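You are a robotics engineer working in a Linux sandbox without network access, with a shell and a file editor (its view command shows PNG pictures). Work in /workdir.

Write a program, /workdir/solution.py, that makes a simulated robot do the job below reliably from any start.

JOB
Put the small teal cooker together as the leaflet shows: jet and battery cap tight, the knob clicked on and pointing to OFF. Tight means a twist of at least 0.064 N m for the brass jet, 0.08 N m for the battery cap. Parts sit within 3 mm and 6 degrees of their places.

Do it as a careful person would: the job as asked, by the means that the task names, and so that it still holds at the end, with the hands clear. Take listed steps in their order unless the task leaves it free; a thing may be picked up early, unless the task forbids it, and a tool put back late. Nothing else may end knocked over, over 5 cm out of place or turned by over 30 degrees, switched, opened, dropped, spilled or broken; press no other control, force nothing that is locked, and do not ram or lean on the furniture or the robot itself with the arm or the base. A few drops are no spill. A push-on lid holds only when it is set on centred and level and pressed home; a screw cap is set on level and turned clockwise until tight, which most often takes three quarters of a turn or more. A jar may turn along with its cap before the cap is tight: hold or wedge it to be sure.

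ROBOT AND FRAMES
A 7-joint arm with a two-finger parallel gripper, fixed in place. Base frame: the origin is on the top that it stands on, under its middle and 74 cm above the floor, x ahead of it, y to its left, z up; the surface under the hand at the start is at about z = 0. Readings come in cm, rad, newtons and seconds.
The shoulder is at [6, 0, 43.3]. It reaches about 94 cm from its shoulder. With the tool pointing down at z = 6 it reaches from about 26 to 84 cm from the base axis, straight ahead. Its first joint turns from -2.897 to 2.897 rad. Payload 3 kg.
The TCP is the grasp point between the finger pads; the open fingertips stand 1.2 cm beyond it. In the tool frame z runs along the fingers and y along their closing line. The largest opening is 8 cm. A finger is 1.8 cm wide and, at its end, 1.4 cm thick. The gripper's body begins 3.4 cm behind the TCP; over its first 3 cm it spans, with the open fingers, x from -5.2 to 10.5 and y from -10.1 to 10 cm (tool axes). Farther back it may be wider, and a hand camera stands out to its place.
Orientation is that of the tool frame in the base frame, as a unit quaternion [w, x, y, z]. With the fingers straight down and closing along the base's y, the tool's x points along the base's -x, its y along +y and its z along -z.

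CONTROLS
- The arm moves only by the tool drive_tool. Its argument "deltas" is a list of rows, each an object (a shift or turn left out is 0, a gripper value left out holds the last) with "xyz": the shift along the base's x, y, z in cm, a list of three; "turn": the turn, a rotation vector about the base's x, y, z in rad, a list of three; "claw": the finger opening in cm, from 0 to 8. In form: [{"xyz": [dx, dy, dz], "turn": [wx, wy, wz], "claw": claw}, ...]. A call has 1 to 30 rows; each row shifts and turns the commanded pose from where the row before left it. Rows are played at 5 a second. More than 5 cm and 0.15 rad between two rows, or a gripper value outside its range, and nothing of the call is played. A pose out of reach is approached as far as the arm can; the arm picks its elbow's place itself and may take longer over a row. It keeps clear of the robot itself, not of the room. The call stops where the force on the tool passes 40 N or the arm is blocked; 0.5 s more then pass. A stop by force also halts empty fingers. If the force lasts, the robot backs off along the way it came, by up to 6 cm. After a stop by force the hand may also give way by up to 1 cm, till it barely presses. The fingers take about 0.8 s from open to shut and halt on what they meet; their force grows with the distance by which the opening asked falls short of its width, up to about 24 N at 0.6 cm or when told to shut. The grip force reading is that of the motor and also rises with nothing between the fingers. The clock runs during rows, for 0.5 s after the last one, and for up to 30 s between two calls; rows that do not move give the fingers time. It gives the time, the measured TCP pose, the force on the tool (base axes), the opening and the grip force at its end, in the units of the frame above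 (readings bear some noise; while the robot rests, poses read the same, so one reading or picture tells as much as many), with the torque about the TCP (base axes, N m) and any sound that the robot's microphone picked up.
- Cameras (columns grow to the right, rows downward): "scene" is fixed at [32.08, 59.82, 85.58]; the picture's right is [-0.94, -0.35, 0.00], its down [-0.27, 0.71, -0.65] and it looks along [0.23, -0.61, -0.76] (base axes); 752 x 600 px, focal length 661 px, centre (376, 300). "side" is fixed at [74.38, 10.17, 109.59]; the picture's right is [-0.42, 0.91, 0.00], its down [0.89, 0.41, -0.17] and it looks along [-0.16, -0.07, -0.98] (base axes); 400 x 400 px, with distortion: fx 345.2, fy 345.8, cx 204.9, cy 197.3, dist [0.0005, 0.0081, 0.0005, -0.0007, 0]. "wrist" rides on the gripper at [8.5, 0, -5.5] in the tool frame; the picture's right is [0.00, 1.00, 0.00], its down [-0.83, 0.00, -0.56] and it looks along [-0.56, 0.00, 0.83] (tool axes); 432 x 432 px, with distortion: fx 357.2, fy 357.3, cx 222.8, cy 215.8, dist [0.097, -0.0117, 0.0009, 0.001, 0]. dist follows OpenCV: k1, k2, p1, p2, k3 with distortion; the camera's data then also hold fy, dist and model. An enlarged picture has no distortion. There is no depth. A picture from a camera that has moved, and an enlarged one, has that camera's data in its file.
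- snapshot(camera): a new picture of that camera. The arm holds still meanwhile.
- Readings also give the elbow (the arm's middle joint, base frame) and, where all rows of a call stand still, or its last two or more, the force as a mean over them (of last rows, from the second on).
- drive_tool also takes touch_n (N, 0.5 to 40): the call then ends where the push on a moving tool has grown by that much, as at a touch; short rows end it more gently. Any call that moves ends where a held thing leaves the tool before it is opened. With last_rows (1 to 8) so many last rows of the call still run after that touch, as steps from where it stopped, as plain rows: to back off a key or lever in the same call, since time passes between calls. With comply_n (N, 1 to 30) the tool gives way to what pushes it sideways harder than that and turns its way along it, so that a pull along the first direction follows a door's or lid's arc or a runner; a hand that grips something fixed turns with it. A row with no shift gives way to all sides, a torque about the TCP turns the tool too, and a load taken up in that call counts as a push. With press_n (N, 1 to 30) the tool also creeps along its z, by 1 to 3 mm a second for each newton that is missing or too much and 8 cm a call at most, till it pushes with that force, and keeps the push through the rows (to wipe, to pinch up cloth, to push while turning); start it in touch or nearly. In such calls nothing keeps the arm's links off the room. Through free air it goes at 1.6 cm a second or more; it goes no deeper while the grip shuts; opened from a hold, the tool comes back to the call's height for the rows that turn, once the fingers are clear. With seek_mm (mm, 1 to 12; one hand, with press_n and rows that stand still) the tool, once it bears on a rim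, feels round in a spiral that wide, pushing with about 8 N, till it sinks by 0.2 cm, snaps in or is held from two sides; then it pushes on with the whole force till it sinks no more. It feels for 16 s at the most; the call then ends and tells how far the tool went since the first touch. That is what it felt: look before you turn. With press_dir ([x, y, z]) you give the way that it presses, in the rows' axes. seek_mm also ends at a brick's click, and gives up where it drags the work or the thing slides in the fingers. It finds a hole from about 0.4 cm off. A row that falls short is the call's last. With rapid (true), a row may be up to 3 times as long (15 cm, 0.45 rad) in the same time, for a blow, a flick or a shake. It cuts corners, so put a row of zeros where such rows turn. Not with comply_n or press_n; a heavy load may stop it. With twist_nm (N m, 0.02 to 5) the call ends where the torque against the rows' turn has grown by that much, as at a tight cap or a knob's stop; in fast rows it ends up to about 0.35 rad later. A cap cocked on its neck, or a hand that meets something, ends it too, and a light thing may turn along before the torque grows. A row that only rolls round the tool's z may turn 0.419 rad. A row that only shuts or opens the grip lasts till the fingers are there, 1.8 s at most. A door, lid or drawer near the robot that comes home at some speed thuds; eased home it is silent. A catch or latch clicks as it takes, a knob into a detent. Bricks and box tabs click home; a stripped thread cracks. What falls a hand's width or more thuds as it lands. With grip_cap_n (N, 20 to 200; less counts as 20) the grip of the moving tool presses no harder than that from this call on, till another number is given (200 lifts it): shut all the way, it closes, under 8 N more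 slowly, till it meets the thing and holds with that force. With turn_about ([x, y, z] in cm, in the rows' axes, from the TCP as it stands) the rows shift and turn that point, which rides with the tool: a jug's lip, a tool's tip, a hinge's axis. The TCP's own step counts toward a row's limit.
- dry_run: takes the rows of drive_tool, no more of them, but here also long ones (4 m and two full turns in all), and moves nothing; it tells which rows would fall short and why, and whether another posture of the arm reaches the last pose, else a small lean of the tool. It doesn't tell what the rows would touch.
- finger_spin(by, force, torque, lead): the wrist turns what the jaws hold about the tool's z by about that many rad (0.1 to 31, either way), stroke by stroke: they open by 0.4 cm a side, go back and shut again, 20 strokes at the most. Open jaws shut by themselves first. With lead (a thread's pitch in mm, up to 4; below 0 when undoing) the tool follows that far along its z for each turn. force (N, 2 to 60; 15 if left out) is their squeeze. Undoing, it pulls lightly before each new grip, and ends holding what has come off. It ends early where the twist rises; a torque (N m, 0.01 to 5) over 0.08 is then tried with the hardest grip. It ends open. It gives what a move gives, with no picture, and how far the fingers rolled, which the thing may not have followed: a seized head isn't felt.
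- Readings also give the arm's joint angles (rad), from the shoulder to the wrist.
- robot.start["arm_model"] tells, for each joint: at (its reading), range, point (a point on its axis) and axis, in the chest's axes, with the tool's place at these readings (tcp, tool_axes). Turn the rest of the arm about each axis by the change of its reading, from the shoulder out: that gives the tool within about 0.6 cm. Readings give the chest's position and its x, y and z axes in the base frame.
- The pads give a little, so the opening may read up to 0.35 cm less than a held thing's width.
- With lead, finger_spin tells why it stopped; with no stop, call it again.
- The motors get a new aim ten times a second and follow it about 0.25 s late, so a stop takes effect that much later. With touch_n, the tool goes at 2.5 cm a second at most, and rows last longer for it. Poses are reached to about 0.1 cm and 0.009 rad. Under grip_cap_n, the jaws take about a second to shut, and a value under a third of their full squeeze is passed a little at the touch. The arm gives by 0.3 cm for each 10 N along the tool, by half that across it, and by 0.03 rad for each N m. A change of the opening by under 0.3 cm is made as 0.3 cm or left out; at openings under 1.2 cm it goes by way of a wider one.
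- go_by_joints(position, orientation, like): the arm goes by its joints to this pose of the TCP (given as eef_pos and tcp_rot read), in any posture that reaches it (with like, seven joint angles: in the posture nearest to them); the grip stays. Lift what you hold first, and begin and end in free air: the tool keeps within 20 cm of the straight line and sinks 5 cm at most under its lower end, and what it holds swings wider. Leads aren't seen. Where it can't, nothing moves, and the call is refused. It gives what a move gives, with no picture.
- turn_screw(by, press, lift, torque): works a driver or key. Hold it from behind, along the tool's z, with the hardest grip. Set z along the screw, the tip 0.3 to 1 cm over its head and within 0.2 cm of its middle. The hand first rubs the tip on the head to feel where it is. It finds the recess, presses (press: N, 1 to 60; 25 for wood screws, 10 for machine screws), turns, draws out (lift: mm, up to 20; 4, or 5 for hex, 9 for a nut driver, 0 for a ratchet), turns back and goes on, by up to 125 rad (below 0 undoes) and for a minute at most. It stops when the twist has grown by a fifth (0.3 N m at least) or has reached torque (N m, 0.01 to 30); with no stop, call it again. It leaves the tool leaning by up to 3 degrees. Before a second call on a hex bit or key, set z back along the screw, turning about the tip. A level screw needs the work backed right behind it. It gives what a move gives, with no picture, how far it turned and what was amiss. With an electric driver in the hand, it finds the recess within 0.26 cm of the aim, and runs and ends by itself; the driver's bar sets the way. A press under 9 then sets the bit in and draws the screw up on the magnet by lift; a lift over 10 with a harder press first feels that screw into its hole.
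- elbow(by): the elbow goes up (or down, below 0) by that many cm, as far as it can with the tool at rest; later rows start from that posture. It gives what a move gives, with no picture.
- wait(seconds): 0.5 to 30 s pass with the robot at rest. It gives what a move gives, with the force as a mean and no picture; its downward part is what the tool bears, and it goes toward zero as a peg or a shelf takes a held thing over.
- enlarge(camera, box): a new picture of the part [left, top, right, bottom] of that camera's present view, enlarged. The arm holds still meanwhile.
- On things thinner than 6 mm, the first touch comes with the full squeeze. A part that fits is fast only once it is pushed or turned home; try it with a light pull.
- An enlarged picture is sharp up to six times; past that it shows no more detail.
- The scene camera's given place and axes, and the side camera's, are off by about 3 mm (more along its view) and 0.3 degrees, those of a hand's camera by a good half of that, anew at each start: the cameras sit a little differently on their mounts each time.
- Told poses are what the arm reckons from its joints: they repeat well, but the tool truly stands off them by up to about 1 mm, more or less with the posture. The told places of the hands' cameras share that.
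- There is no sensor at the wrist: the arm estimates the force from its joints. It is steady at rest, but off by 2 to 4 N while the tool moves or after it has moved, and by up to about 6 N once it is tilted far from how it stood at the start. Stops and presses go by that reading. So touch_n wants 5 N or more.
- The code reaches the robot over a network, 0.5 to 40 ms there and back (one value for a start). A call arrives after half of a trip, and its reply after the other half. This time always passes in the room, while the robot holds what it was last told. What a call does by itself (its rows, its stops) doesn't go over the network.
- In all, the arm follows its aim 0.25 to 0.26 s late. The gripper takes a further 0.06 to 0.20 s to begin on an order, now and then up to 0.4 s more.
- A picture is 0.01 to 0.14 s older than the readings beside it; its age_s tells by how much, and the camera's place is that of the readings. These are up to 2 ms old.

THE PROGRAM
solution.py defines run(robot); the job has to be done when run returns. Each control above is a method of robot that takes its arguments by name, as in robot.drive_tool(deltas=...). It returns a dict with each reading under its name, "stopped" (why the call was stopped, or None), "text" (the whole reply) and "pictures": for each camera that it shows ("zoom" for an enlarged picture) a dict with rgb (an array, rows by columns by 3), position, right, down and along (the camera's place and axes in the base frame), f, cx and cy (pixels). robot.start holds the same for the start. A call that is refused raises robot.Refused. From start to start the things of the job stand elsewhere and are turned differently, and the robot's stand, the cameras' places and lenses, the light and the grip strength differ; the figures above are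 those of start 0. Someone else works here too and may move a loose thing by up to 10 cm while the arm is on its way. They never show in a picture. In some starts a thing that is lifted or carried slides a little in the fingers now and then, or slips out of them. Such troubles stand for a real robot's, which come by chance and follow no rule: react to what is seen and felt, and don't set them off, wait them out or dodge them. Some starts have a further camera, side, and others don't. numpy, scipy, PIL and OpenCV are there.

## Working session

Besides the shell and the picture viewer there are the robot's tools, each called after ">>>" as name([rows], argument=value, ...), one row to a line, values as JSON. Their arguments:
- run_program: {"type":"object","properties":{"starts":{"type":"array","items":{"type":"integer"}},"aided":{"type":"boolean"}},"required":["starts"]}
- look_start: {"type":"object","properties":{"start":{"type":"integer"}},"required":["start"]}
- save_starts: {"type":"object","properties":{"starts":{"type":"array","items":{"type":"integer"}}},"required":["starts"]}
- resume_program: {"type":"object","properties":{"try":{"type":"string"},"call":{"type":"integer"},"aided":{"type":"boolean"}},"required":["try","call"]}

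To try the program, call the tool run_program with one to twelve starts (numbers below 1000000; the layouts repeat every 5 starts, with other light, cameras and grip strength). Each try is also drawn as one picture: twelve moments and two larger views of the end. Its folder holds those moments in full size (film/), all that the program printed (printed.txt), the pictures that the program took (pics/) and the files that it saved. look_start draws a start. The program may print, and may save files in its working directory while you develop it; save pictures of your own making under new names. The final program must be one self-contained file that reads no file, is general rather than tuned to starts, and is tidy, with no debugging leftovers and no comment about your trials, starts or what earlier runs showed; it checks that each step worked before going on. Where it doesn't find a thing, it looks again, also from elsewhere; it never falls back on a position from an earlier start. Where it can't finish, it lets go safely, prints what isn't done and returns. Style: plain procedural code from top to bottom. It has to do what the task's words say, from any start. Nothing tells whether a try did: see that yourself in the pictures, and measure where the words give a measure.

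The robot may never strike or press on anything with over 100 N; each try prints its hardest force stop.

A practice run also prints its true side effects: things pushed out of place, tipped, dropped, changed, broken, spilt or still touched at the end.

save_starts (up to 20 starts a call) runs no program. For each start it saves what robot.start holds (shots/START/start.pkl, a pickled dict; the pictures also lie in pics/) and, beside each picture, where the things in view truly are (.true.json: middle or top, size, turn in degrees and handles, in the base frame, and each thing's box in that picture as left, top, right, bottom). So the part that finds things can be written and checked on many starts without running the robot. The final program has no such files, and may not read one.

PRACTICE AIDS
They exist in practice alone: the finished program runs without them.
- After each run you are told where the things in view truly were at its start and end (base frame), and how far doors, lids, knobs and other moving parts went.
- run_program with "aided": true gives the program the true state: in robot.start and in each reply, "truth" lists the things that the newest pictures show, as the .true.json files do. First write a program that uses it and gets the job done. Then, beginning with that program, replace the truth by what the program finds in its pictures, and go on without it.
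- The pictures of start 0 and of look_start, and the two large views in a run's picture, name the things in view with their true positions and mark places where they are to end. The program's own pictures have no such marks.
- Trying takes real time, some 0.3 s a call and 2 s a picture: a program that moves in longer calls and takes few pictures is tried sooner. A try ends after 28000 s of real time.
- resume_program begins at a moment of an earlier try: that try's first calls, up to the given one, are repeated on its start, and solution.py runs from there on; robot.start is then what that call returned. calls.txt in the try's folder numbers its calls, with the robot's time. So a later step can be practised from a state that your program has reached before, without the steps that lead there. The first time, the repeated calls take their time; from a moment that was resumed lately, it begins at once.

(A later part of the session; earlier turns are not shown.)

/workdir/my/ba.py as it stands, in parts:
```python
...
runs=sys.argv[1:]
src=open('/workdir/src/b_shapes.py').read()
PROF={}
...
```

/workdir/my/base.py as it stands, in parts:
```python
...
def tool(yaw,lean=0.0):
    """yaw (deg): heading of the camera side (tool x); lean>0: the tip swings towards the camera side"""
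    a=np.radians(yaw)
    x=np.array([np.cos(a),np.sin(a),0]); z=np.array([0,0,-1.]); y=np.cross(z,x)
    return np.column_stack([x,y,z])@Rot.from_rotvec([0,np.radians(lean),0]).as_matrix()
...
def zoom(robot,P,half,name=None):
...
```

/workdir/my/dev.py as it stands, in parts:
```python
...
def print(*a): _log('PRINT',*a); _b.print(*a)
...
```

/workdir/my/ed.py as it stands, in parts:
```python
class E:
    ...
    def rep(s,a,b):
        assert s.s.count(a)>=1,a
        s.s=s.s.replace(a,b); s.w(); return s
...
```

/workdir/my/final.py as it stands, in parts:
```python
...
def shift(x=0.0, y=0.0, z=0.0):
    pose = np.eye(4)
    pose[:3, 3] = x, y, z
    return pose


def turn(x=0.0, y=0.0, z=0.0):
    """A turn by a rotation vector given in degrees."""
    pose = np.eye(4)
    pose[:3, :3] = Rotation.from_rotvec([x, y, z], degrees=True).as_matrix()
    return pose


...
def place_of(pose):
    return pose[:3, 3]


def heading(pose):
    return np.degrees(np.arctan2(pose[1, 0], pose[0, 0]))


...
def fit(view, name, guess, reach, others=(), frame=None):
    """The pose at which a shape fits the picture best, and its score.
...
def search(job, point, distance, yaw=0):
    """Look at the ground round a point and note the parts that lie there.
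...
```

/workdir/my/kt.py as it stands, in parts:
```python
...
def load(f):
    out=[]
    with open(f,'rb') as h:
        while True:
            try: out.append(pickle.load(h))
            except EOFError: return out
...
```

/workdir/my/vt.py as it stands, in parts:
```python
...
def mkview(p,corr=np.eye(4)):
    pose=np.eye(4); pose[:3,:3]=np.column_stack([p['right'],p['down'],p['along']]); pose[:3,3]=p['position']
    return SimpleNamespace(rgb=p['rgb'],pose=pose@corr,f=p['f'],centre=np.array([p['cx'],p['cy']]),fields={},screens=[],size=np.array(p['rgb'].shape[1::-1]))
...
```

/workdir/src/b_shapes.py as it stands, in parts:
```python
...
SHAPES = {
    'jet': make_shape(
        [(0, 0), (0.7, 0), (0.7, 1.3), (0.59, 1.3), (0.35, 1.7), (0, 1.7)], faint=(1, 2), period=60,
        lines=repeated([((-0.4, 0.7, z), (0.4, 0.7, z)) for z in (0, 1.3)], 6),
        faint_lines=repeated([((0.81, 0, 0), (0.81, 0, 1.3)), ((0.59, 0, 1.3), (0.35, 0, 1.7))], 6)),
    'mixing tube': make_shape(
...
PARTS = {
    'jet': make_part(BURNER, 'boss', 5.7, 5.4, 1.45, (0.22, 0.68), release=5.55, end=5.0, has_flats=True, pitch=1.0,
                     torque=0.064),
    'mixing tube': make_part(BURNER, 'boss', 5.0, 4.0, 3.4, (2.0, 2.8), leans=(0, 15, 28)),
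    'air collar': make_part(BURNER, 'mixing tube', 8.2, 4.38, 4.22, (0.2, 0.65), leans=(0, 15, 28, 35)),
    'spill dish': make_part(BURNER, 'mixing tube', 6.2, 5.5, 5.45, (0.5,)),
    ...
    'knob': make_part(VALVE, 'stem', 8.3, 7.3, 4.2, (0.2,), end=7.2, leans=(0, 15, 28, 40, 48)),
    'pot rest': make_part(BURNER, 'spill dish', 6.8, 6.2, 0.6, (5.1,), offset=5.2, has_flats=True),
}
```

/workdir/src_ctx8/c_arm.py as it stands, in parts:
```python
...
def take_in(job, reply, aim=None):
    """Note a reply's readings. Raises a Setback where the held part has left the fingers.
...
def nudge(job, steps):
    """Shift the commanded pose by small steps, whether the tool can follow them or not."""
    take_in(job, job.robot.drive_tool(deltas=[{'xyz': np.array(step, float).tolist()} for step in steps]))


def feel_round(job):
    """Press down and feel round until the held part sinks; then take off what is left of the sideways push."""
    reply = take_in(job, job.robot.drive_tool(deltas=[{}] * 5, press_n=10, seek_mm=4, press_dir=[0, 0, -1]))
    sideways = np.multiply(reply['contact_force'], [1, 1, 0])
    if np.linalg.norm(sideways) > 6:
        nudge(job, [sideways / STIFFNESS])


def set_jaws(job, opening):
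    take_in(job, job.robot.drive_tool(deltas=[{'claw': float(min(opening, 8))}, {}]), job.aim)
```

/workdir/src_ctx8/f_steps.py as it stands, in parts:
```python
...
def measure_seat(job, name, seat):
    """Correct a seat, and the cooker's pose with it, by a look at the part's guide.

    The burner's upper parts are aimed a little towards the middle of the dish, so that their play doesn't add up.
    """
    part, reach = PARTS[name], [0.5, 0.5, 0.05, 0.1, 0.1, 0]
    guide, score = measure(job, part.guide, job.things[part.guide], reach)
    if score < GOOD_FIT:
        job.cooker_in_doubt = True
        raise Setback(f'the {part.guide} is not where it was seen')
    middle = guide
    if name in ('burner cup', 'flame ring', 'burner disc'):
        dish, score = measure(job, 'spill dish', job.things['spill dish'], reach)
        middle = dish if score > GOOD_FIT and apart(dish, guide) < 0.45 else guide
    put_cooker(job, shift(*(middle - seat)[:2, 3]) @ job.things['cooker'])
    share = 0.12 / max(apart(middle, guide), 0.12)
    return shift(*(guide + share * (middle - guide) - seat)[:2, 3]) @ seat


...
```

>>> run_program(starts=[1000,1001,1002,1003,1004,52005,52006,52007,52008,52009])

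```text
start 1000: the program ran to its end; ended at 649 s after 377 calls; force stops 0; side effects: none; picture: runs/050_start1000/film.png
truly, at the start (base frame, cm): small teal cooker middle [49.9, -8.4, 4.2], turned 136.0 degrees; mixing tube middle [39.9, 11.6, 3.1], turned 138.0 degrees; copper air collar middle [33.7, 16.9, 1.7], turned 138.0 degrees; spill dish middle [27.7, 5.4, 1.8], turned 138.0 degrees; burner cup middle [26.2, 22.3, 2.1], turned 138.0 degrees; brass flame ring middle [42.2, 19.8, 1.9], turned 138.0 degrees; black burner disc middle [35.0, 25.9, 1.7], turned 138.0 degrees; black pot rest middle [65.5, -31.6, 4.3], turned 135.0 degrees; spark battery middle [15.5, 11.0, 3.5], turned 138.0 degrees; chrome dial ring middle [83.0, -25.7, 1.5], turned 135.0 degrees; brass jet middle [71.0, -13.7, 1.9], turned 135.0 degrees; battery cap middle [20.0, 16.0, 2.4], turned 138.0 degrees; pointer knob middle [76.9, -19.6, 2.3], turned 135.0 degrees; cooker leaflet middle [29.3, -29.4, 13.3], turned 132.0 degrees; cooker parts board middle [69.4, -27.7, 0.5], turned 135.0 degrees
truly, at the end (base frame, cm): small teal cooker middle [49.9, -8.3, 4.2], turned 136.0 degrees; mixing tube middle [48.6, -9.7, 6.1], turned 136.0 degrees; copper air collar middle [48.6, -9.7, 5.1], turned 94.0 degrees; spill dish middle [48.6, -9.7, 6.3], turned 143.0 degrees; burner cup middle [48.6, -9.7, 8.3], turned 74.0 degrees; brass flame ring middle [48.6, -9.6, 9.6], turned 94.0 degrees; black burner disc middle [48.6, -9.6, 10.5], turned 84.0 degrees; black pot rest middle [48.7, -9.7, 9.5], turned -44.0 degrees; spark battery middle [63.2, -4.6, 6.5], turned 175.0 degrees; chrome dial ring middle [53.3, 5.1, 6.7], turned -27.0 degrees; brass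 jet middle [48.6, -9.6, 5.9], turned -44.0 degrees; battery cap middle [63.3, -4.7, 8.0], turned 103.0 degrees; pointer knob middle [53.3, 5.1, 8.5], turned 137.0 degrees; cooker parts board middle [69.4, -27.7, 0.5], turned 135.0 degrees; cooker leaflet middle [29.3, -29.4, 13.3], turned 132.0 degrees
The jet is in place.
The mixing tube is in place.
The air collar is in place.
The spill dish is in place.
The burner cup is in place.
The flame ring is in place.
The burner disc is in place.
The battery is in place.
The battery cap is in place.
The dial ring is in place.
The knob is in place.
The pot rest is in place.
The cooker is put together.

start 1001: the program ran to its end; ended at 651 s after 391 calls; force stops 0; side effects: none; picture: runs/050_start1001/film.png
truly, at the start (base frame, cm): small teal cooker middle [28.3, -40.1, 4.2], turned 87.0 degrees; mixing tube middle [33.9, -20.9, 3.1], turned 90.0 degrees; copper air collar middle [33.7, -12.7, 1.7], turned 90.0 degrees; spill dish middle [21.1, -16.0, 1.8], turned 90.0 degrees; burner cup middle [32.6, -3.6, 2.1], turned 90.0 degrees; brass flame ring middle [41.5, -17.0, 1.9], turned 90.0 degrees; black burner disc middle [41.3, -7.6, 1.7], turned 90.0 degrees; black pot rest middle [23.2, -68.2, 4.3], turned 90.0 degrees; spark battery middle [17.0, -3.2, 3.5], turned 90.0 degrees; chrome dial ring middle [39.8, -76.3, 1.5], turned 90.0 degrees; brass jet middle [39.6, -59.3, 1.9], turned 90.0 degrees; battery cap middle [23.8, -3.1, 2.4], turned 90.0 degrees; pointer knob middle [39.7, -67.6, 2.3], turned 90.0 degrees; cooker leaflet middle [-1.7, -40.5, 13.3], turned 84.0 degrees
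truly, at the end (base frame, cm): small teal cooker middle [28.3, -40.1, 4.2], turned 87.0 degrees; mixing tube middle [26.5, -39.9, 6.1], turned 87.0 degrees; copper air collar middle [26.5, -40.0, 5.1], turned 45.0 degrees; spill dish middle [26.5, -39.9, 6.3], turned 97.0 degrees; burner cup middle [26.5, -39.9, 8.3], turned 38.0 degrees; brass flame ring middle [26.5, -39.9, 9.6], turned 70.0 degrees; black burner disc middle [26.6, -39.9, 10.5], turned 37.0 degrees; black pot rest middle [26.5, -40.1, 9.5], turned -93.0 degrees; spark battery middle [39.9, -47.7, 6.5], turned 108.0 degrees; chrome dial ring middle [40.6, -33.6, 6.7], turned -32.0 degrees; brass jet middle [26.5, -40.0, 5.9], turned 147.0 degrees; battery cap middle [39.9, -47.6, 8.0], turned 60.0 degrees; pointer knob middle [40.6, -33.6, 8.5], turned 87.0 degrees; cooker parts board middle [28.7, -68.2, 0.5], turned 90.0 degrees; cooker leaflet middle [-1.7, -40.5, 13.3], turned 84.0 degrees
The jet is in place.
The mixing tube is in place.
The air collar is in place.
The spill dish is in place.
The burner cup is in place.
The flame ring is in place.
The burner disc is in place.
The battery is in place.
The battery cap is in place.
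The dial ring is in place.
The knob is in place.
The pot rest is in place.
The cooker is put together.

start 1002: the program ran to its end; ended at 656 s after 374 calls; force stops 0; side effects: none; picture: runs/050_start1002/film.png
truly, at the start (base frame, cm): small teal cooker middle [49.1, -7.9, 4.2], turned 136.0 degrees; mixing tube middle [39.8, 11.4, 3.1], turned 139.0 degrees; copper air collar middle [33.5, 16.7, 1.7], turned 139.0 degrees; spill dish middle [27.6, 5.1, 1.8], turned 139.0 degrees; burner cup middle [26.0, 21.9, 2.1], turned 139.0 degrees; brass flame ring middle [41.9, 19.7, 1.9], turned 139.0 degrees; black burner disc middle [34.7, 25.7, 1.7], turned 139.0 degrees; black pot rest middle [66.0, -30.8, 4.3], turned 136.0 degrees; spark battery middle [15.3, 10.5, 3.5], turned 139.0 degrees; chrome dial ring middle [83.3, -24.7, 1.5], turned 136.0 degrees; brass jet middle [71.2, -12.9, 1.9], turned 136.0 degrees; battery cap middle [19.8, 15.6, 2.4], turned 139.0 degrees; pointer knob middle [77.1, -18.7, 2.3], turned 136.0 degrees; cooker parts board middle [29.9, 13.7, 1.1], turned 139.0 degrees; cooker leaflet middle [29.2, -30.4, 13.3], turned 136.0 degrees
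truly, at the end (base frame, cm): small teal cooker middle [49.1, -7.9, 4.2], turned 136.0 degrees; mixing tube middle [47.9, -9.2, 6.1], turned 136.0 degrees; copper air collar middle [48.0, -9.3, 5.1], turned 94.0 degrees; spill dish middle [47.8, -9.2, 6.3], turned 145.0 degrees; burner cup middle [47.9, -9.2, 8.3], turned 75.0 degrees; brass flame ring middle [47.9, -9.2, 9.6], turned 95.0 degrees; black burner disc middle [47.9, -9.2, 10.5], turned 85.0 degrees; black pot rest middle [47.9, -9.3, 9.5], turned -44.0 degrees; chrome dial ring middle [52.3, 5.6, 6.7], turned -18.0 degrees; brass jet middle [47.8, -9.2, 5.9], turned -42.0 degrees; battery cap middle [62.4, -4.1, 8.0], turned 100.0 degrees; pointer knob middle [52.3, 5.6, 8.5], turned 138.0 degrees; cooker parts board middle [69.8, -26.9, 0.5], turned 136.0 degrees; cooker leaflet middle [29.2, -30.4, 13.3], turned 136.0 degrees
The jet is in place.
The mixing tube is in place.
The air collar is in place.
The spill dish is in place.
The burner cup is in place.
The flame ring is in place.
The burner disc is in place.
The battery is in place.
The battery cap is in place.
The dial ring is in place.
The knob is in place.
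The pot rest is in place.
The cooker is put together.

start 1003: the program ran to its end; ended at 797 s after 438 calls; force stops 0; side effects: none; picture: runs/050_start1003/film.png
truly, at the start (base frame, cm): small teal cooker middle [49.8, -6.2, 4.2], turned 140.0 degrees; mixing tube middle [39.6, 11.2, 3.1], turned 134.0 degrees; copper air collar middle [33.7, 17.0, 1.7], turned 134.0 degrees; spill dish middle [26.9, 5.9, 1.8], turned 134.0 degrees; burner cup middle [26.7, 22.8, 2.1], turned 134.0 degrees; brass flame ring middle [42.4, 19.2, 1.9], turned 134.0 degrees; black burner disc middle [35.8, 25.8, 1.7], turned 134.0 degrees; black pot rest middle [66.0, -31.4, 4.3], turned 134.0 degrees; spark battery middle [15.1, 12.4, 3.5], turned 134.0 degrees; chrome dial ring middle [83.6, -25.8, 1.5], turned 134.0 degrees; brass jet middle [71.8, -13.6, 1.9], turned 134.0 degrees; battery cap middle [20.0, 17.1, 2.4], turned 134.0 degrees; pointer knob middle [77.6, -19.6, 2.3], turned 134.0 degrees; cooker parts board middle [29.9, 14.4, 1.1], turned 134.0 degrees
truly, at the end (base frame, cm): small teal cooker middle [49.8, -6.2, 4.2], turned 140.0 degrees; mixing tube middle [48.5, -7.5, 6.1], turned 50.0 degrees; copper air collar middle [48.5, -7.5, 5.1], turned 134.0 degrees; spill dish middle [48.5, -7.6, 6.3], turned 73.0 degrees; burner cup middle [48.5, -7.5, 8.3], turned 73.0 degrees; brass flame ring middle [48.6, -7.5, 9.6], turned 133.0 degrees; black burner disc middle [48.6, -7.5, 10.5], turned 84.0 degrees; black pot rest middle [48.5, -7.7, 9.5], turned -40.0 degrees; spark battery middle [62.8, -1.6, 6.5], turned 176.0 degrees; chrome dial ring middle [52.1, 7.4, 6.7], turned -16.0 degrees; brass jet middle [48.6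, -7.6, 5.9], turned -160.0 degrees; battery cap middle [62.8, -1.6, 8.0], turned 100.0 degrees; pointer knob middle [52.1, 7.5, 8.5], turned 144.0 degrees; cooker parts board middle [70.0, -27.6, 0.5], turned 134.0 degrees; cooker leaflet middle [26.3, -29.8, 13.3], turned 130.0 degrees
The jet is in place.
The mixing tube is in place.
Setback: the air collar is not where it was seen.
The air collar is in place.
The spill dish is in place.
The burner cup is in place.
Setback: the flame ring slipped out of the fingers.
Setback: the flame ring slipped out of the fingers.
The flame ring is in place.
The burner disc is in place.
The battery is in place.
The battery cap is in place.
The dial ring is in place.
The knob is in place.
The pot rest is in place.
The cooker is put together.

start 1004: the program ran to its end; ended at 742 s after 457 calls; force stops 0; side effects: none; picture: runs/050_start1004/film.png
truly, at the start (base frame, cm): small teal cooker middle [28.6, -39.1, 4.2], turned 89.0 degrees; mixing tube middle [35.5, -19.5, 3.1], turned 91.0 degrees; copper air collar middle [35.1, -11.3, 1.7], turned 91.0 degrees; spill dish middle [22.6, -14.7, 1.8], turned 91.0 degrees; burner cup middle [34.0, -2.2, 2.1], turned 91.0 degrees; brass flame ring middle [43.0, -15.5, 1.9], turned 91.0 degrees; black burner disc middle [42.6, -6.1, 1.7], turned 91.0 degrees; black pot rest middle [23.5, -67.2, 4.3], turned 90.0 degrees; spark battery middle [18.4, -1.9, 3.5], turned 91.0 degrees; chrome dial ring middle [40.0, -75.3, 1.5], turned 90.0 degrees; brass jet middle [39.9, -58.3, 1.9], turned 90.0 degrees; battery cap middle [25.2, -1.8, 2.4], turned 91.0 degrees; pointer knob middle [39.9, -66.6, 2.3], turned 90.0 degrees; cooker parts board middle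 [30.5, -10.5, 1.1], turned 91.0 degrees
truly, at the end (base frame, cm): small teal cooker middle [28.6, -39.0, 4.2], turned 89.0 degrees; mixing tube middle [26.7, -39.0, 6.1], turned 89.0 degrees; copper air collar middle [26.7, -39.0, 5.1], turned 50.0 degrees; spill dish middle [26.6, -39.0, 6.3], turned 110.0 degrees; burner cup middle [26.6, -39.0, 8.3], turned 35.0 degrees; brass flame ring middle [26.6, -39.0, 9.6], turned 60.0 degrees; black burner disc middle [26.6, -39.1, 10.5], turned 40.0 degrees; black pot rest middle [26.6, -39.0, 9.5], turned -91.0 degrees; chrome dial ring middle [40.6, -32.2, 6.7], turned -41.0 degrees; battery cap middle [40.4, -46.3, 8.0], turned 50.0 degrees; pointer knob middle [40.6, -32.3, 8.5], turned 90.0 degrees; cooker parts board middle [29.0, -67.2, 0.5], turned 90.0 degrees; cooker leaflet middle [-4.0, -42.4, 13.3], turned 100.0 degrees
The jet is in place.
The mixing tube is in place.
The air collar is in place.
The spill dish is in place.
The burner cup is in place.
The flame ring is in place.
The burner disc is in place.
The battery is in place.
The battery cap is in place.
The dial ring is in place.
Setback: the knob does not lie as it should.
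Setback: the knob does not lie as it should.
The knob is in place.
The pot rest is in place.
The cooker is put together.

start 52005: the program ran to its end; ended at 672 s after 378 calls; force stops 0; side effects: none; picture: runs/050_start52005/film.png
truly, at the start (base frame, cm): small teal cooker middle [49.9, -8.3, 4.2], turned 136.0 degrees; mixing tube middle [39.9, 11.6, 3.1], turned 138.0 degrees; copper air collar middle [33.7, 16.9, 1.7], turned 138.0 degrees; spill dish middle [27.7, 5.4, 1.8], turned 138.0 degrees; burner cup middle [26.2, 22.3, 2.1], turned 138.0 degrees; brass flame ring middle [42.1, 19.8, 1.9], turned 138.0 degrees; black burner disc middle [35.0, 25.9, 1.7], turned 138.0 degrees; black pot rest middle [65.6, -31.6, 4.3], turned 135.0 degrees; spark battery middle [15.4, 11.0, 3.5], turned 138.0 degrees; chrome dial ring middle [83.0, -25.7, 1.5], turned 135.0 degrees; brass jet middle [71.0, -13.7, 1.9], turned 135.0 degrees; battery cap middle [20.0, 16.0, 2.4], turned 138.0 degrees; pointer knob middle [76.9, -19.6, 2.3], turned 135.0 degrees; cooker leaflet middle [29.3, -29.4, 13.3], turned 132.0 degrees; cooker parts board middle [69.4, -27.7, 0.5], turned 135.0 degrees
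truly, at the end (base frame, cm): small teal cooker middle [50.0, -8.3, 4.2], turned 136.0 degrees; mixing tube middle [48.6, -9.6, 6.1], turned 138.0 degrees; copper air collar middle [48.6, -9.6, 5.1], turned 96.0 degrees; spill dish middle [48.7, -9.6, 6.3], turned 144.0 degrees; burner cup middle [48.5, -9.6, 8.3], turned 73.0 degrees; brass flame ring middle [48.5, -9.6, 9.6], turned 103.0 degrees; black burner disc middle [48.4, -9.6, 10.5], turned 85.0 degrees; black pot rest middle [48.7, -9.6, 9.5], turned -44.0 degrees; spark battery middle [63.2, -4.6, 6.5], turned 170.0 degrees; chrome dial ring middle [53.3, 5.1, 6.7], turned -24.0 degrees; brass jet middle [48.7, -9.6, 5.9], turned -29.0 degrees; battery cap middle [63.3, -4.6, 8.0], turned 98.0 degrees; pointer knob middle [53.3, 5.1, 8.5], turned 136.0 degrees; cooker parts board middle [69.4, -27.7, 0.5], turned 135.0 degrees; cooker leaflet middle [29.3, -29.4, 13.3], turned 132.0 degrees
The jet is in place.
The mixing tube is in place.
The air collar is in place.
The spill dish is in place.
The burner cup is in place.
The flame ring is in place.
The burner disc is in place.
The battery is in place.
The battery cap is in place.
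The dial ring is in place.
The knob is in place.
The pot rest is in place.
The cooker is put together.

start 52006: the program ran to its end; ended at 665 s after 398 calls; force stops 0; side effects: none; picture: runs/050_start52006/film.png
truly, at the start (base frame, cm): small teal cooker middle [28.3, -40.1, 4.2], turned 87.0 degrees; mixing tube middle [33.9, -20.9, 3.1], turned 90.0 degrees; copper air collar middle [33.7, -12.7, 1.7], turned 90.0 degrees; spill dish middle [21.1, -16.0, 1.8], turned 90.0 degrees; burner cup middle [32.6, -3.6, 2.1], turned 90.0 degrees; brass flame ring middle [41.5, -17.0, 1.9], turned 90.0 degrees; black burner disc middle [41.3, -7.6, 1.7], turned 90.0 degrees; black pot rest middle [23.2, -68.2, 4.3], turned 90.0 degrees; spark battery middle [17.0, -3.2, 3.5], turned 90.0 degrees; chrome dial ring middle [39.8, -76.3, 1.5], turned 90.0 degrees; brass jet middle [39.6, -59.3, 1.9], turned 90.0 degrees; battery cap middle [23.8, -3.1, 2.4], turned 90.0 degrees; pointer knob middle [39.7, -67.6, 2.3], turned 90.0 degrees; cooker leaflet middle [-1.7, -40.5, 13.3], turned 84.0 degrees
truly, at the end (base frame, cm): small teal cooker middle [28.4, -40.0, 4.2], turned 87.0 degrees; mixing tube middle [26.5, -39.9, 6.1], turned 87.0 degrees; copper air collar middle [26.5, -39.9, 5.1], turned 44.0 degrees; spill dish middle [26.6, -39.9, 6.3], turned 98.0 degrees; burner cup middle [26.6, -39.9, 8.3], turned 38.0 degrees; brass flame ring middle [26.6, -40.0, 9.6], turned 68.0 degrees; black burner disc middle [26.5, -40.0, 10.5], turned 38.0 degrees; black pot rest middle [26.5, -40.0, 9.5], turned -92.0 degrees; spark battery middle [40.0, -47.6, 6.5], turned 109.0 degrees; chrome dial ring middle [40.6, -33.5, 6.7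], turned -42.0 degrees; brass jet middle [26.5, -39.9, 5.9], turned 141.0 degrees; battery cap middle [40.0, -47.6, 8.0], turned 59.0 degrees; pointer knob middle [40.6, -33.6, 8.5], turned 87.0 degrees; cooker parts board middle [28.7, -68.2, 0.5], turned 90.0 degrees; cooker leaflet middle [-1.7, -40.5, 13.3], turned 84.0 degrees
The jet is in place.
The mixing tube is in place.
The air collar is in place.
The spill dish is in place.
The burner cup is in place.
The flame ring is in place.
The burner disc is in place.
The battery is in place.
The battery cap is in place.
The dial ring is in place.
The knob is in place.
The pot rest is in place.
The cooker is put together.

start 52007: the program ran to its end; ended at 643 s after 371 calls; force stops 0; side effects: none; picture: runs/050_start52007/film.png
truly, at the start (base frame, cm): small teal cooker middle [49.1, -7.9, 4.2], turned 136.0 degrees; mixing tube middle [39.8, 11.4, 3.1], turned 139.0 degrees; copper air collar middle [33.5, 16.7, 1.7], turned 139.0 degrees; spill dish middle [27.6, 5.1, 1.8], turned 139.0 degrees; burner cup middle [26.0, 21.9, 2.1], turned 139.0 degrees; brass flame ring middle [41.9, 19.7, 1.9], turned 139.0 degrees; black burner disc middle [34.7, 25.7, 1.7], turned 139.0 degrees; black pot rest middle [66.0, -30.8, 4.3], turned 136.0 degrees; spark battery middle [15.3, 10.5, 3.5], turned 139.0 degrees; chrome dial ring middle [83.3, -24.7, 1.5], turned 136.0 degrees; brass jet middle [71.2, -12.9, 1.9], turned 136.0 degrees; battery cap middle [19.8, 15.6, 2.4], turned 139.0 degrees; pointer knob middle [77.1, -18.7, 2.3], turned 136.0 degrees; cooker leaflet middle [29.2, -30.4, 13.3], turned 136.0 degrees
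truly, at the end (base frame, cm): small teal cooker middle [49.1, -7.9, 4.2], turned 136.0 degrees; mixing tube middle [47.9, -9.2, 6.1], turned 136.0 degrees; copper air collar middle [47.9, -9.2, 5.1], turned 95.0 degrees; spill dish middle [47.9, -9.2, 6.3], turned 145.0 degrees; burner cup middle [47.9, -9.2, 8.3], turned 76.0 degrees; brass flame ring middle [47.9, -9.2, 9.6], turned 95.0 degrees; black burner disc middle [47.9, -9.2, 10.5], turned 85.0 degrees; black pot rest middle [47.9, -9.2, 9.5], turned -44.0 degrees; spark battery middle [62.5, -4.1, 6.5], turned 166.0 degrees; chrome dial ring middle [52.4, 5.6, 6.7], turned -18.0 degrees; battery cap middle [62.4, -4.1, 8.0], turned 102.0 degrees; pointer knob middle [52.3, 5.6, 8.5], turned 137.0 degrees; cooker parts board middle [69.8, -26.9, 0.5], turned 136.0 degrees; cooker leaflet middle [29.2, -30.4, 13.3], turned 136.0 degrees
The jet is in place.
The mixing tube is in place.
The air collar is in place.
The spill dish is in place.
The burner cup is in place.
The flame ring is in place.
The burner disc is in place.
The battery is in place.
The battery cap is in place.
The dial ring is in place.
The knob is in place.
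The pot rest is in place.
The cooker is put together.

start 52008: the program ran to its end; ended at 647 s after 375 calls; force stops 0; side effects: none; picture: runs/050_start52008/film.png
truly, at the start (base frame, cm): small teal cooker middle [49.8, -6.2, 4.2], turned 140.0 degrees; mixing tube middle [39.6, 11.2, 3.1], turned 134.0 degrees; copper air collar middle [33.7, 17.0, 1.7], turned 134.0 degrees; spill dish middle [26.9, 5.9, 1.8], turned 134.0 degrees; burner cup middle [26.7, 22.8, 2.1], turned 134.0 degrees; brass flame ring middle [42.4, 19.2, 1.9], turned 134.0 degrees; black burner disc middle [35.8, 25.8, 1.7], turned 134.0 degrees; black pot rest middle [66.0, -31.4, 4.3], turned 134.0 degrees; spark battery middle [15.1, 12.4, 3.5], turned 134.0 degrees; chrome dial ring middle [83.6, -25.8, 1.5], turned 134.0 degrees; brass jet middle [71.8, -13.6, 1.9], turned 134.0 degrees; battery cap middle [20.0, 17.1, 2.4], turned 134.0 degrees; pointer knob middle [77.6, -19.6, 2.3], turned 134.0 degrees; cooker parts board middle [29.9, 14.4, 1.1], turned 134.0 degrees; cooker leaflet middle [26.3, -29.8, 13.3], turned 130.0 degrees; cooker parts board middle [70.0, -27.6, 0.5], turned 134.0 degrees
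truly, at the end (base frame, cm): small teal cooker middle [49.8, -6.2, 4.2], turned 140.0 degrees; mixing tube middle [48.7, -7.7, 6.1], turned 49.0 degrees; copper air collar middle [48.7, -7.7, 5.1], turned 94.0 degrees; spill dish middle [48.7, -7.6, 6.3], turned 73.0 degrees; burner cup middle [48.7, -7.7, 8.3], turned 73.0 degrees; brass flame ring middle [48.7, -7.6, 9.6], turned 134.0 degrees; black burner disc middle [48.7, -7.6, 10.5], turned 83.0 degrees; black pot rest middle [48.7, -7.7, 9.5], turned -40.0 degrees; chrome dial ring middle [52.1, 7.4, 6.7], turned -17.0 degrees; brass jet middle [48.6, -7.6, 5.9], turned -153.0 degrees; battery cap middle [62.9, -1.6, 8.0], turned 100.0 degrees; pointer knob middle [52.2, 7.4, 8.5], turned 140.0 degrees; cooker parts board middle [70.0, -27.6, 0.5], turned 134.0 degrees; cooker leaflet middle [26.3, -29.8, 13.3], turned 130.0 degrees
The jet is in place.
The mixing tube is in place.
The air collar is in place.
The spill dish is in place.
The burner cup is in place.
The flame ring is in place.
The burner disc is in place.
The battery is in place.
The battery cap is in place.
The dial ring is in place.
The knob is in place.
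The pot rest is in place.
The cooker is put together.

start 52009: the program ran to its end; ended at 797 s after 421 calls; force stops 0; side effects: none; picture: runs/050_start52009/film.png
truly, at the start (base frame, cm): small teal cooker middle [28.6, -39.1, 4.2], turned 89.0 degrees; mixing tube middle [35.5, -19.5, 3.1], turned 91.0 degrees; copper air collar middle [35.1, -11.3, 1.7], turned 91.0 degrees; spill dish middle [22.6, -14.7, 1.8], turned 91.0 degrees; burner cup middle [34.0, -2.2, 2.1], turned 91.0 degrees; brass flame ring middle [43.0, -15.5, 1.9], turned 91.0 degrees; black burner disc middle [42.6, -6.1, 1.7], turned 91.0 degrees; black pot rest middle [23.5, -67.2, 4.3], turned 90.0 degrees; spark battery middle [18.4, -1.9, 3.5], turned 91.0 degrees; chrome dial ring middle [40.0, -75.3, 1.5], turned 90.0 degrees; brass jet middle [39.9, -58.3, 1.9], turned 90.0 degrees; battery cap middle [25.2, -1.8, 2.4], turned 91.0 degrees; pointer knob middle [39.9, -66.6, 2.3], turned 90.0 degrees; cooker leaflet middle [-4.0, -42.4, 13.3], turned 100.0 degrees; cooker parts board middle [29.0, -67.2, 0.5], turned 90.0 degrees
truly, at the end (base frame, cm): small teal cooker middle [28.6, -39.0, 4.2], turned 89.0 degrees; mixing tube middle [26.8, -38.9, 6.1], turned -90.0 degrees; copper air collar middle [26.8, -38.8, 5.1], turned 50.0 degrees; spill dish middle [26.8, -38.9, 6.3], turned 100.0 degrees; burner cup middle [26.8, -38.9, 8.3], turned 30.0 degrees; brass flame ring middle [26.7, -38.9, 9.6], turned 70.0 degrees; black burner disc middle [26.8, -38.9, 10.5], turned 40.0 degrees; black pot rest middle [26.7, -39.0, 9.5], turned -91.0 degrees; spark battery middle [40.4, -46.4, 6.5], turned 120.0 degrees; chrome dial ring middle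 [40.7, -32.3, 6.7], turned -41.0 degrees; brass jet middle [26.8, -39.0, 5.9], turned -90.0 degrees; battery cap middle [40.4, -46.3, 8.0], turned 54.0 degrees; pointer knob middle [40.7, -32.3, 8.5], turned 89.0 degrees; cooker parts board middle [29.0, -67.2, 0.5], turned 90.0 degrees; cooker leaflet middle [-4.0, -42.4, 13.3], turned 100.0 degrees
The jet is in place.
Setback: the mixing tube is not where it was seen.
Setback: the mixing tube slipped out of the fingers.
The mixing tube is in place.
The air collar is in place.
The spill dish is in place.
The burner cup is in place.
The flame ring is in place.
The burner disc is in place.
The battery is in place.
The battery cap is in place.
The dial ring is in place.
The knob is in place.
The pot rest is in place.
The cooker is put together.
```

```bash
cd /workdir; export OMP_NUM_THREADS=1; d=runs/050_start52005; ls $d/pics/*zoom.png | wc -l; ls $d/pics | tail -4; cat $d/pics/050_zoom.json | cut -c1-500; python3 - <<'EOF'
import glob,cv2,numpy as np
fs=sorted(glob.glob('/workdir/runs/050_start52005/pics/*zoom.png'))
ims=[]
for f in fs[50:80]:
    im=cv2.resize(cv2.imread(f),(160,160),interpolation=cv2.INTER_AREA); cv2.putText(im,f.split('/')[-1][:3],(2,14),0,.5,(0,255,255),1); ims.append(im)
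cv2.imwrite('/workdir/my/m.png',np.vstack([np.hstack(ims[i:i+6]) for i in range(0,30,6)]))
EOF
```

```text
109
406_zoom.json
406_zoom.png
411_zoom.json
411_zoom.png
{"position": [79.3, -15.75, 13.46], "right": [-0.2591, -0.9658, 0.0066], "down": [-0.7964, 0.2175, 0.5643], "along": [-0.5464, 0.1409, -0.8256], "f": 1546.0, "cx": 215.0, "cy": 167.7, "age_s": 0.016}
```

View /workdir/my/m.png

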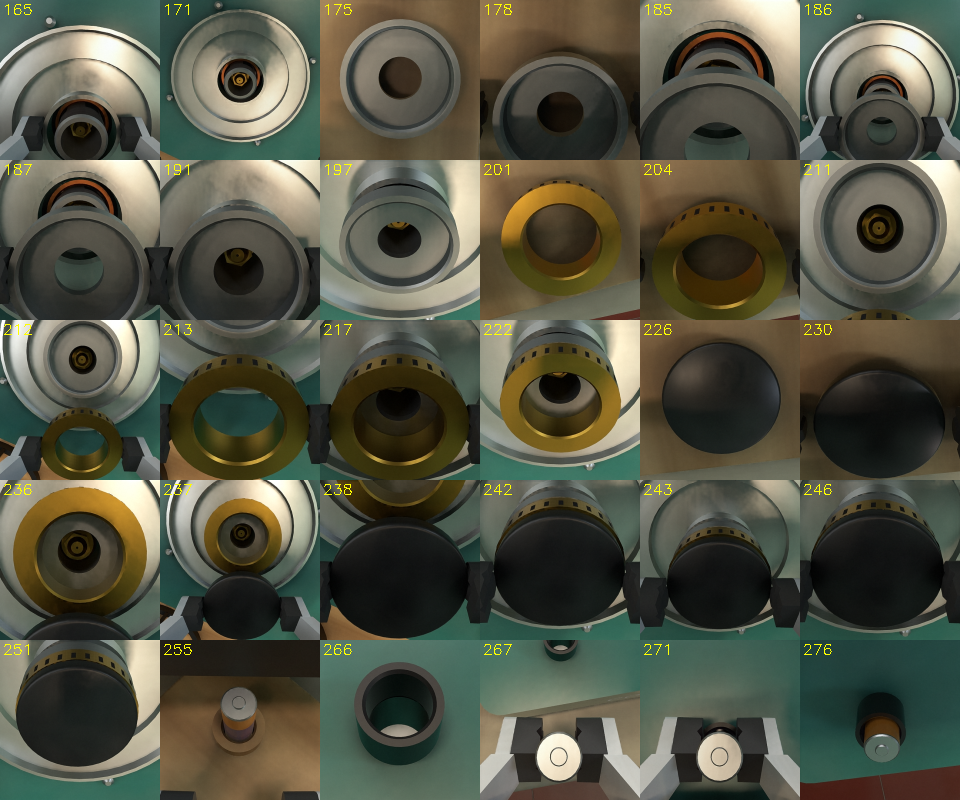

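```bash
cd /workdir && export OMP_NUM_THREADS=1 && cat > my/stack.py <<'EOF'
exec(open('/workdir/my/vt.py').read())
def view(run,n):
    b=glob.glob(f'/workdir/runs/{run}/pics/%03d_zoom.png'%n)[0]; p=json.load(open(b[:-3]+'json')); p['rgb']=cv2.imread(b)[...,::-1].copy(); return mkview(p)
Z={k:PARTS[k].end for k in PARTS}
def show(run,n,xy,names,above=()):
    v=view(run,n); P={k:shift(*xy,Z[k]) for k in (*names,*above)}; out=[]
    for k in names:
        P[k],s=fit(v,k,P[k],[.5,.5,.01,.1,.1,0],[(SHAPES[o],P[o]) for o in P if o!=k]); out.append('%s %s s%.2f'%(k,P[k][:2,3],s))
    print(n,*out,sep=' | ')
if __name__=='__main__':
    r='050_start52005'; xy=(48.6,-9.6)
    show(r,171,xy,['spill dish','mixing tube','jet'])
    show(r,212,xy,['spill dish','burner cup'])
    show(r,237,xy,['spill dish','flame ring'],['burner cup'])
    show(r,251,xy,['spill dish','flame ring','burner disc'],['burner cup'])
    show(r,411,xy,['spill dish','flame ring','burner disc','pot rest'],['burner cup'])
EOF
python3 my/stack.py; sed -n '/^23[89] /,/^24[7] /p' runs/050_start52005/calls.txt | tr '\n' ';'
```

```text
171 | spill dish [48.5  -9.51] s0.70 | mixing tube [48.47 -9.52] s0.55 | jet [48.52 -9.6 ] s0.75
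212 | spill dish [48.51 -9.48] s0.63 | burner cup [48.48 -9.49] s0.69
237 | spill dish [48.48 -9.49] s0.65 | flame ring [48.54 -9.43] s0.68
251 | spill dish [48.47 -9.48] s0.64 | flame ring [48.34 -9.59] s0.73 | burner disc [48.23 -9.56] s0.69
411 | spill dish [48.83 -9.65] s0.56 | flame ring [48.54 -9.63] s0.55 | burner disc [48.65 -9.7 ] s0.69 | pot rest [48.89 -9.68] s0.34
238 410.7 s drive_tool;239 410.7 s enlarge;240 410.9 s enlarge;241 412.5 s drive_tool;242 413.4 s drive_tool;243 417.7 s drive_tool;244 417.8 s enlarge;245 419.0 s drive_tool;246 420.3 s drive_tool;247 420.6 s dry_run;
```

```bash
cd /workdir && cat > my/sk2.py <<'EOF'
import glob,re,sys,numpy as np
n={}
for d in sorted(sum([glob.glob('runs/%s*'%p) for p in sys.argv[1:]],[])):
    L=open(d+'/log.txt').read().split('\n'); part=None; last=None; held=''
    for i,l in enumerate(L):
        m=re.search(r'> set_down (.*)',l)
        if m: part=m.group(1); n[part]=n.get(part,0)+1
        if re.search(r' (held|HELD) ',l): held=re.search(r'err (\[[^]]*\]) true tilt (\d+)',l).groups()
        if ' . drive_tool' in l:
            p=np.array(re.search(r'\[([^]]*)\]',l).group(1).split(),float)
            if 'SEEK' in l and part in('burner cup','flame ring','burner disc','pot rest'):
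                fin=[x for x in L if 'FINAL' in x][0]; k=part.split()[-1][:4]
                print(d[5:8],d[-2:],part[-4:],'move',(p-last).round(2),'held err',*held,'final',re.search(k+r'\(([^z]*),z',fin).group(1),l.split('STOP')[-1][18:60])
            last=p
print(n['burner disc'])
EOF
python3 my/sk2.py 041 043 046 047 048
```

```text
Traceback (most recent call last):
  File "/workdir/my/sk2.py", line 8, in <module>
    if re.search(r' (held|HELD) ',l): held=re.search(r'err (\[[^]]*\]) true tilt (\d+)',l).groups()
                                           ^^^^^^^^^^^^^^^^^^^^^^^^^^^^^^^^^^^^^^^^^^^^^^^^^^^^^^
AttributeError: 'NoneType' object has no attribute 'groups'
```

```bash
cd /workdir && sed -i "s/if re.search(r' (held|HELD) ',l):/if re.search(r' (held|HELD) .*true tilt',l):/" my/sk2.py && python3 my/sk2.py 041 043 046 047 048 | cut -c1-150
```

```text
048 72 rest move [-0.19  0.26 -0.12] held err [0.14 -0.10 0.48] 1 final -0.1,0.1  it sank and bears again, or is held from 
58
```

```bash
cd /workdir && export OMP_NUM_THREADS=1 && d=runs/050_start52005; python3 - <<'EOF'
import glob,json
d='/workdir/runs/050_start52005'
C=[l.split() for l in open(d+'/calls.txt') if l[0].isdigit()]
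E=[i for i,c in enumerate(C) if c[3]=='enlarge']; P=sorted(glob.glob(d+'/pics/*zoom.json'))
print(len(E),len(P))
k=[i for i,p in enumerate(P) if p.endswith('236_zoom.json')][0]
pic=dict(zip(E,P))
for i in range(E[k],E[k+6]+1):
    print(*C[i], (pic[i][-13:-10],json.load(open(pic[i]))['position']) if i in pic else '',end=' ; ')
EOF
python3 - <<'EOF'
import glob,cv2,numpy as np
ims=[cv2.resize(cv2.imread('/workdir/runs/050_start52005/pics/%03d_zoom.png'%n),(330,330)) for n in (238,242,246,251)]
cv2.imwrite('/workdir/my/m.png',(255*(np.hstack(ims)/255.)**.6).astype(np.uint8))
EOF
```

```text
109 109
211 362.0 s enlarge ('236', [46.62, -8.96, 20.56]) ; 212 362.4 s enlarge ('237', [46.61, -8.95, 20.57]) ; 213 362.8 s enlarge ('238', [46.61, -8.95, 20.58]) ; 214 364.3 s drive_tool  ; 215 365.2 s drive_tool  ; 216 367.1 s drive_tool  ; 217 367.2 s enlarge ('242', [42.24, -7.9, 19.65]) ; 218 367.4 s enlarge ('243', [42.24, -7.9, 19.65]) ; 219 384.8 s drive_tool  ; 220 384.8 s enlarge ('246', [41.76, -7.86, 19.49]) ; 221 387.0 s drive_tool  ; 222 388.2 s drive_tool  ; 223 388.4 s dry_run  ; 224 389.9 s drive_tool  ; 225 389.9 s enlarge ('251', [38.92, -7.1, 25.12]) ; 
```

View /workdir/my/m.png

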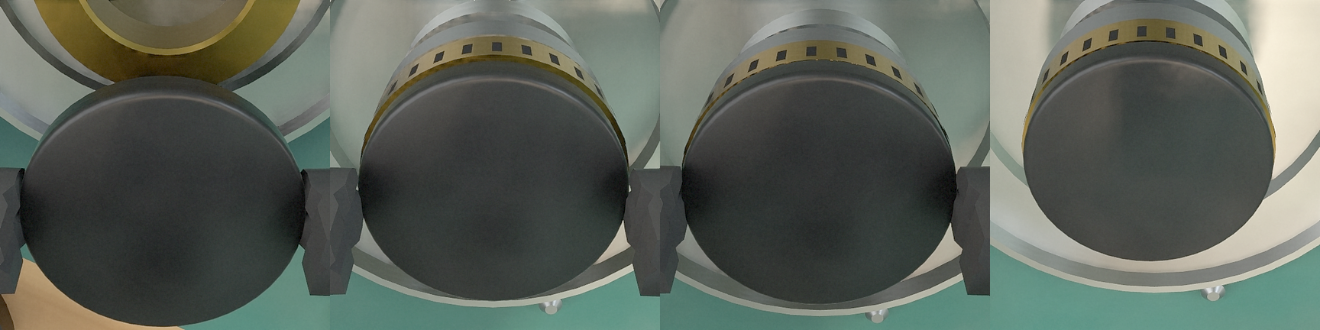

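```bash
cd /workdir && cat > my/sk3.py <<'EOF'
import glob,re,sys,numpy as np,collections
R=collections.defaultdict(list)
for d in sorted(sum([glob.glob('runs/%s*'%p) for p in sys.argv[1:]],[])):
    try: L=open(d+'/log.txt').read().split('\n')
    except: continue
    part='?'; last=None
    for l in L:
        m=re.search(r'> set_down (.*)',l)
        if m: part=m.group(1)
        if ' . drive_tool' in l:
            p=np.array(re.search(r'\[([^]]*)\]',l).group(1).split(),float); t=int(l.split()[1])
            if 'SEEK' in l and last is not None: R[re.sub(r'[0-9.]+','#',l.split('STOP')[-1].split(':',1)[-1][:45]) if 'STOP' in l else 'none',part].append((np.hypot(*(p-last)[:2]),(p-last)[2],t-tl))
            last=p; tl=t
for k,v in sorted(R.items()):
    v=np.array(v); print(k,len(v),'side',v[:,0].min().round(2),v[:,0].max().round(2),'dz',v[:,1].min().round(2),v[:,1].max().round(2),'t',v[:,2].min(),v[:,2].max())
EOF
python3 my/sk3.py 03 04 | cut -c1-160
```

```text
(' it sank and bears again, or is held from two', 'battery') 7 side 0.12 0.28 dz -2.94 -1.35 t 3.0 8.0
(' it sank and bears again, or is held from two', 'battery cap') 25 side 0.01 0.22 dz -0.65 -0.47 t 2.0 8.0
(' it sank and bears again, or is held from two', 'burner cup') 1 side 0.46 0.46 dz -0.22 -0.22 t 16.0 16.0
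(' it sank and bears again, or is held from two', 'dial ring') 2 side 0.04 0.05 dz -0.75 -0.73 t 3.0 3.0
(' it sank and bears again, or is held from two', 'jet') 10 side 0.08 0.26 dz -0.32 -0.22 t 6.0 9.0
(' it sank and bears again, or is held from two', 'knob') 12 side 0.03 0.15 dz -0.94 -0.76 t 3.0 8.0
(' it sank and bears again, or is held from two', 'pot rest') 1 side 0.32 0.32 dz -0.12 -0.12 t 7.0 7.0
(' it sank and bears again, or is held from two', 'spill dish') 14 side 0.08 0.29 dz -0.59 -0.38 t 3.0 10.0
('none', 'battery') 3 side 0.09 0.16 dz -0.04 -0.01 t 17.0 17.0
('none', 'battery cap') 1 side 0.56 0.56 dz -0.55 -0.55 t 18.0 18.0
```

```bash
cd /workdir/my && cat > e.py <<'EOF'
from ed import E
E('c_arm.py').rep('''    """Press down and feel round until the held part sinks; then take off what is left of the sideways push."""
    reply = take_in(job, job.robot.drive_tool(deltas=[{}] * 5, press_n=10, seek_mm=4, press_dir=[0, 0, -1]))
    sideways = np.multiply(reply['contact_force'], [1, 1, 0])
    if np.linalg.norm(sideways) > 6:
''','''    """Press down and feel round until the held part sinks; then take off what is left of the sideways push.

    A part of the burner's loose stack that doesn't sink drags the stack along, so it is led back.
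    """
    start = job.tool
    reply = take_in(job, job.robot.drive_tool(deltas=[{}] * 5, press_n=10, seek_mm=4, press_dir=[0, 0, -1]))
    sideways = np.multiply(reply['contact_force'], [1, 1, 0])
    if job.held in LOOSE_STACK and start[2, 3] - job.tool[2, 3] < 0.35:
        nudge(job, [place_of(start - job.tool) / 4] * 4)
    elif np.linalg.norm(sideways) > 6:
''')
E('f_steps.py').rep('''    if name in ('burner cup', 'flame ring', 'burner disc'):
''','''    if name in LOOSE_STACK:
''')
E('b_shapes.py').rep('''offset=5.2, has_flats=True),
}
''','''offset=5.2, has_flats=True),
}
LOOSE_STACK = ('burner cup', 'flame ring', 'burner disc')
''')
EOF
python3 e.py; cd ..; grep -E "FIT.*knob|knob err|PRINT.*knob|SEEK" runs/047_start74/log.txt | grep -v closeup | sed -E 's/J \[[^]]*\]//; s/ t [0-9.]+//; s/d \[[^]]*\]//; s/^[0-9]+ [0-9]+ //; s/\|knob\|//' | tail -17 | cut -c1-125; for d in runs/04[678]*; do grep FINAL $d/log.txt | sed -E 's/.*FINAL yaw ([0-9]+).*knob\(.*y([0-9-]+)\) rest.*/\1 \2/' ; done | awk '{printf "%d ", $2-$1}'
```

```text
FIT v116 inspect  s 0.67 [40.63 -32.15 7.27] yaw 174.7 tilt 0.1  TRUE err [0.03 0.05 -0.03] tilt 0 yaw 84.0
FIT v117 inspect  s 0.63 [40.67 -32.18 7.31] yaw 175.0 tilt 0.1  TRUE err [0.07 0.02 0.01] tilt 0 yaw 84.0
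PRINT Setback: the knob does not lie as it should.
FIT v121 inspect  s 0.67 [40.61 -32.11 7.28] yaw 174.3 tilt 0.3  TRUE err [0.01 0.09 -0.02] tilt 0 yaw 84.0
FIT v122 inspect  s 0.64 [40.64 -32.23 7.31] yaw 175.1 tilt 0.2  TRUE err [0.04 -0.03 0.01] tilt 0 yaw 84.0
FIT v123 reach_for  s 0.65 [40.65 -32.13 7.30] yaw 174.5 tilt 0.0  TRUE err [0.05 0.07 0.00] tilt 0 yaw 84.0
FIT v124 reach_for  s 0.67 [40.65 -32.14 7.30] yaw 174.0 tilt 0.0  TRUE err [0.05 0.06 0.00] tilt 0 yaw 84.0
FIT v126 measure_grip  s 0.58 [42.96 -34.12 9.21] yaw 178.9 tilt 0.0  TRUE err [0.06 0.08 0.01] tilt 0 yaw 89.0
held knob err [-0.00 0.14 0.01] true tilt 0 est tilt 0.2 change [0.03 0.04 0.00]
FIT v127 measure_grip  s 0.59 [40.81 -32.27 8.19] yaw 179.4 tilt 0.5  TRUE err [0.01 0.03 -0.01] tilt 1 yaw 89.0
held knob err [-0.01 0.05 0.01] true tilt 1 est tilt 0.1 change [-0.01 -0.01 -0.00]
. drive_tool 5 SEEK [40.70 -32.17 8.77] F [-0.7 2.5 2.1] op 4.13   STOP stopped in row 5: it sank and bears again, or is held
FIT v128 measure_grip  s 0.63 [40.70 -32.19 7.33] yaw -178.9 tilt 0.1  TRUE err [0.00 0.11 0.03] tilt 0 yaw 91.0
held knob err [-0.02 0.13 -0.03] true tilt 0 est tilt 0.2 change [-0.02 -0.02 -0.00]
FIT v129 inspect  s 0.64 [40.71 -32.20 7.28] yaw -179.5 tilt 0.2  TRUE err [0.01 0.10 -0.02] tilt 0 yaw 91.0
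FIT v130 inspect  s 0.69 [40.64 -32.20 7.17] yaw -179.6 tilt 0.2  TRUE err [0.04 0.00 -0.03] tilt 0 yaw 90.0
PRINT The knob is in place.
2 -1 1 0 1 0 -1 0 1 4 0 -1 0 2 0 0 1 0 2 2 0 -1 1 0 -1 1 0 3 0 2 1 0 0 1 
```

```bash
cd /workdir && export OMP_NUM_THREADS=1 && python3 - <<'EOF'
import glob,re
out=[]
for d in sorted(glob.glob('runs/04[678]*')):
    s=open(d+'/log.txt').read(); c=float(re.search(r'MOUNT.*\] ([-0-9.]+)',s).group(1))
    a,b=s.split('> click_home')[0],s.split('> click_home')[-1]
    f=lambda t,k:(float(re.findall(r'%s \|knob\|.*?yaw ([-0-9.]+)'%k,t)[-1])-c-90+180)%360-180
    out.append('%.1f/%.1f>%.1f'%(f(a,'measure_grip'),f(a,'inspect'),f(b,'inspect')))
print(*out)
EOF
cat > my/k3.py <<'EOF'
__name__='x'; exec(open('/workdir/my/stack.py').read())
r='050_start1003'; P=sorted(glob.glob(f'/workdir/runs/{r}/pics/*zoom.png'))[-14:]
for f in P:
    n=int(f[-12:-9]); v=view(r,n)
    p,s=fit(v,'knob',shift(52.1,7.45,7.25)@turn(z=230),[.5,.5,.3,1,1,20])
    if s>.45: print(n,p[:3,3],'%.1f'%(heading(p)%360-230),'s%.2f'%s)
EOF
python3 my/k3.py
```

```text
1.7/1.7>2.4 -0.3/-0.4>-0.8 0.9/1.1>1.3 0.2/0.1>-0.0 0.5/0.2>0.8 -0.4/0.0>0.1 -0.4/-1.2>-1.0 0.2/0.3>0.2 1.1/0.9>0.7 1.5/3.6>3.4 -0.2/0.4>-0.4 -0.3/-0.2>-0.8 1.0/0.6>0.5 3.2/2.1>1.6 -0.2/-0.1>0.4 0.2/-0.2>-0.2 2.1/1.5>1.4 0.4/-0.1>0.4 2.4/1.4>1.3 1.1/1.4>2.2 -0.2/-0.3>-0.3 -0.2/-0.3>-0.8 0.4/1.0>1.2 0.4/-0.2>-0.4 -0.5/-0.6>-0.8 0.9/0.2>0.5 0.1/0.4>0.5 2.7/2.8>2.5 -0.2/0.2>0.9 2.4/2.0>2.2 0.4/0.7>0.7 0.4/0.2>0.1 -0.3/-0.3>0.0 0.3/0.7>1.3
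418 [51.74  7.09  7.45] 7.2 s0.50
425 [52.09  7.49  7.17] 3.4 s0.58
426 [52.08  7.48  7.17] 3.4 s0.56
431 [52.07  7.54  7.15] 3.7 s0.65
451 [52.09  7.5   7.12] 3.6 s0.72
474 [52.17  7.36  7.21] 2.3 s0.58
```

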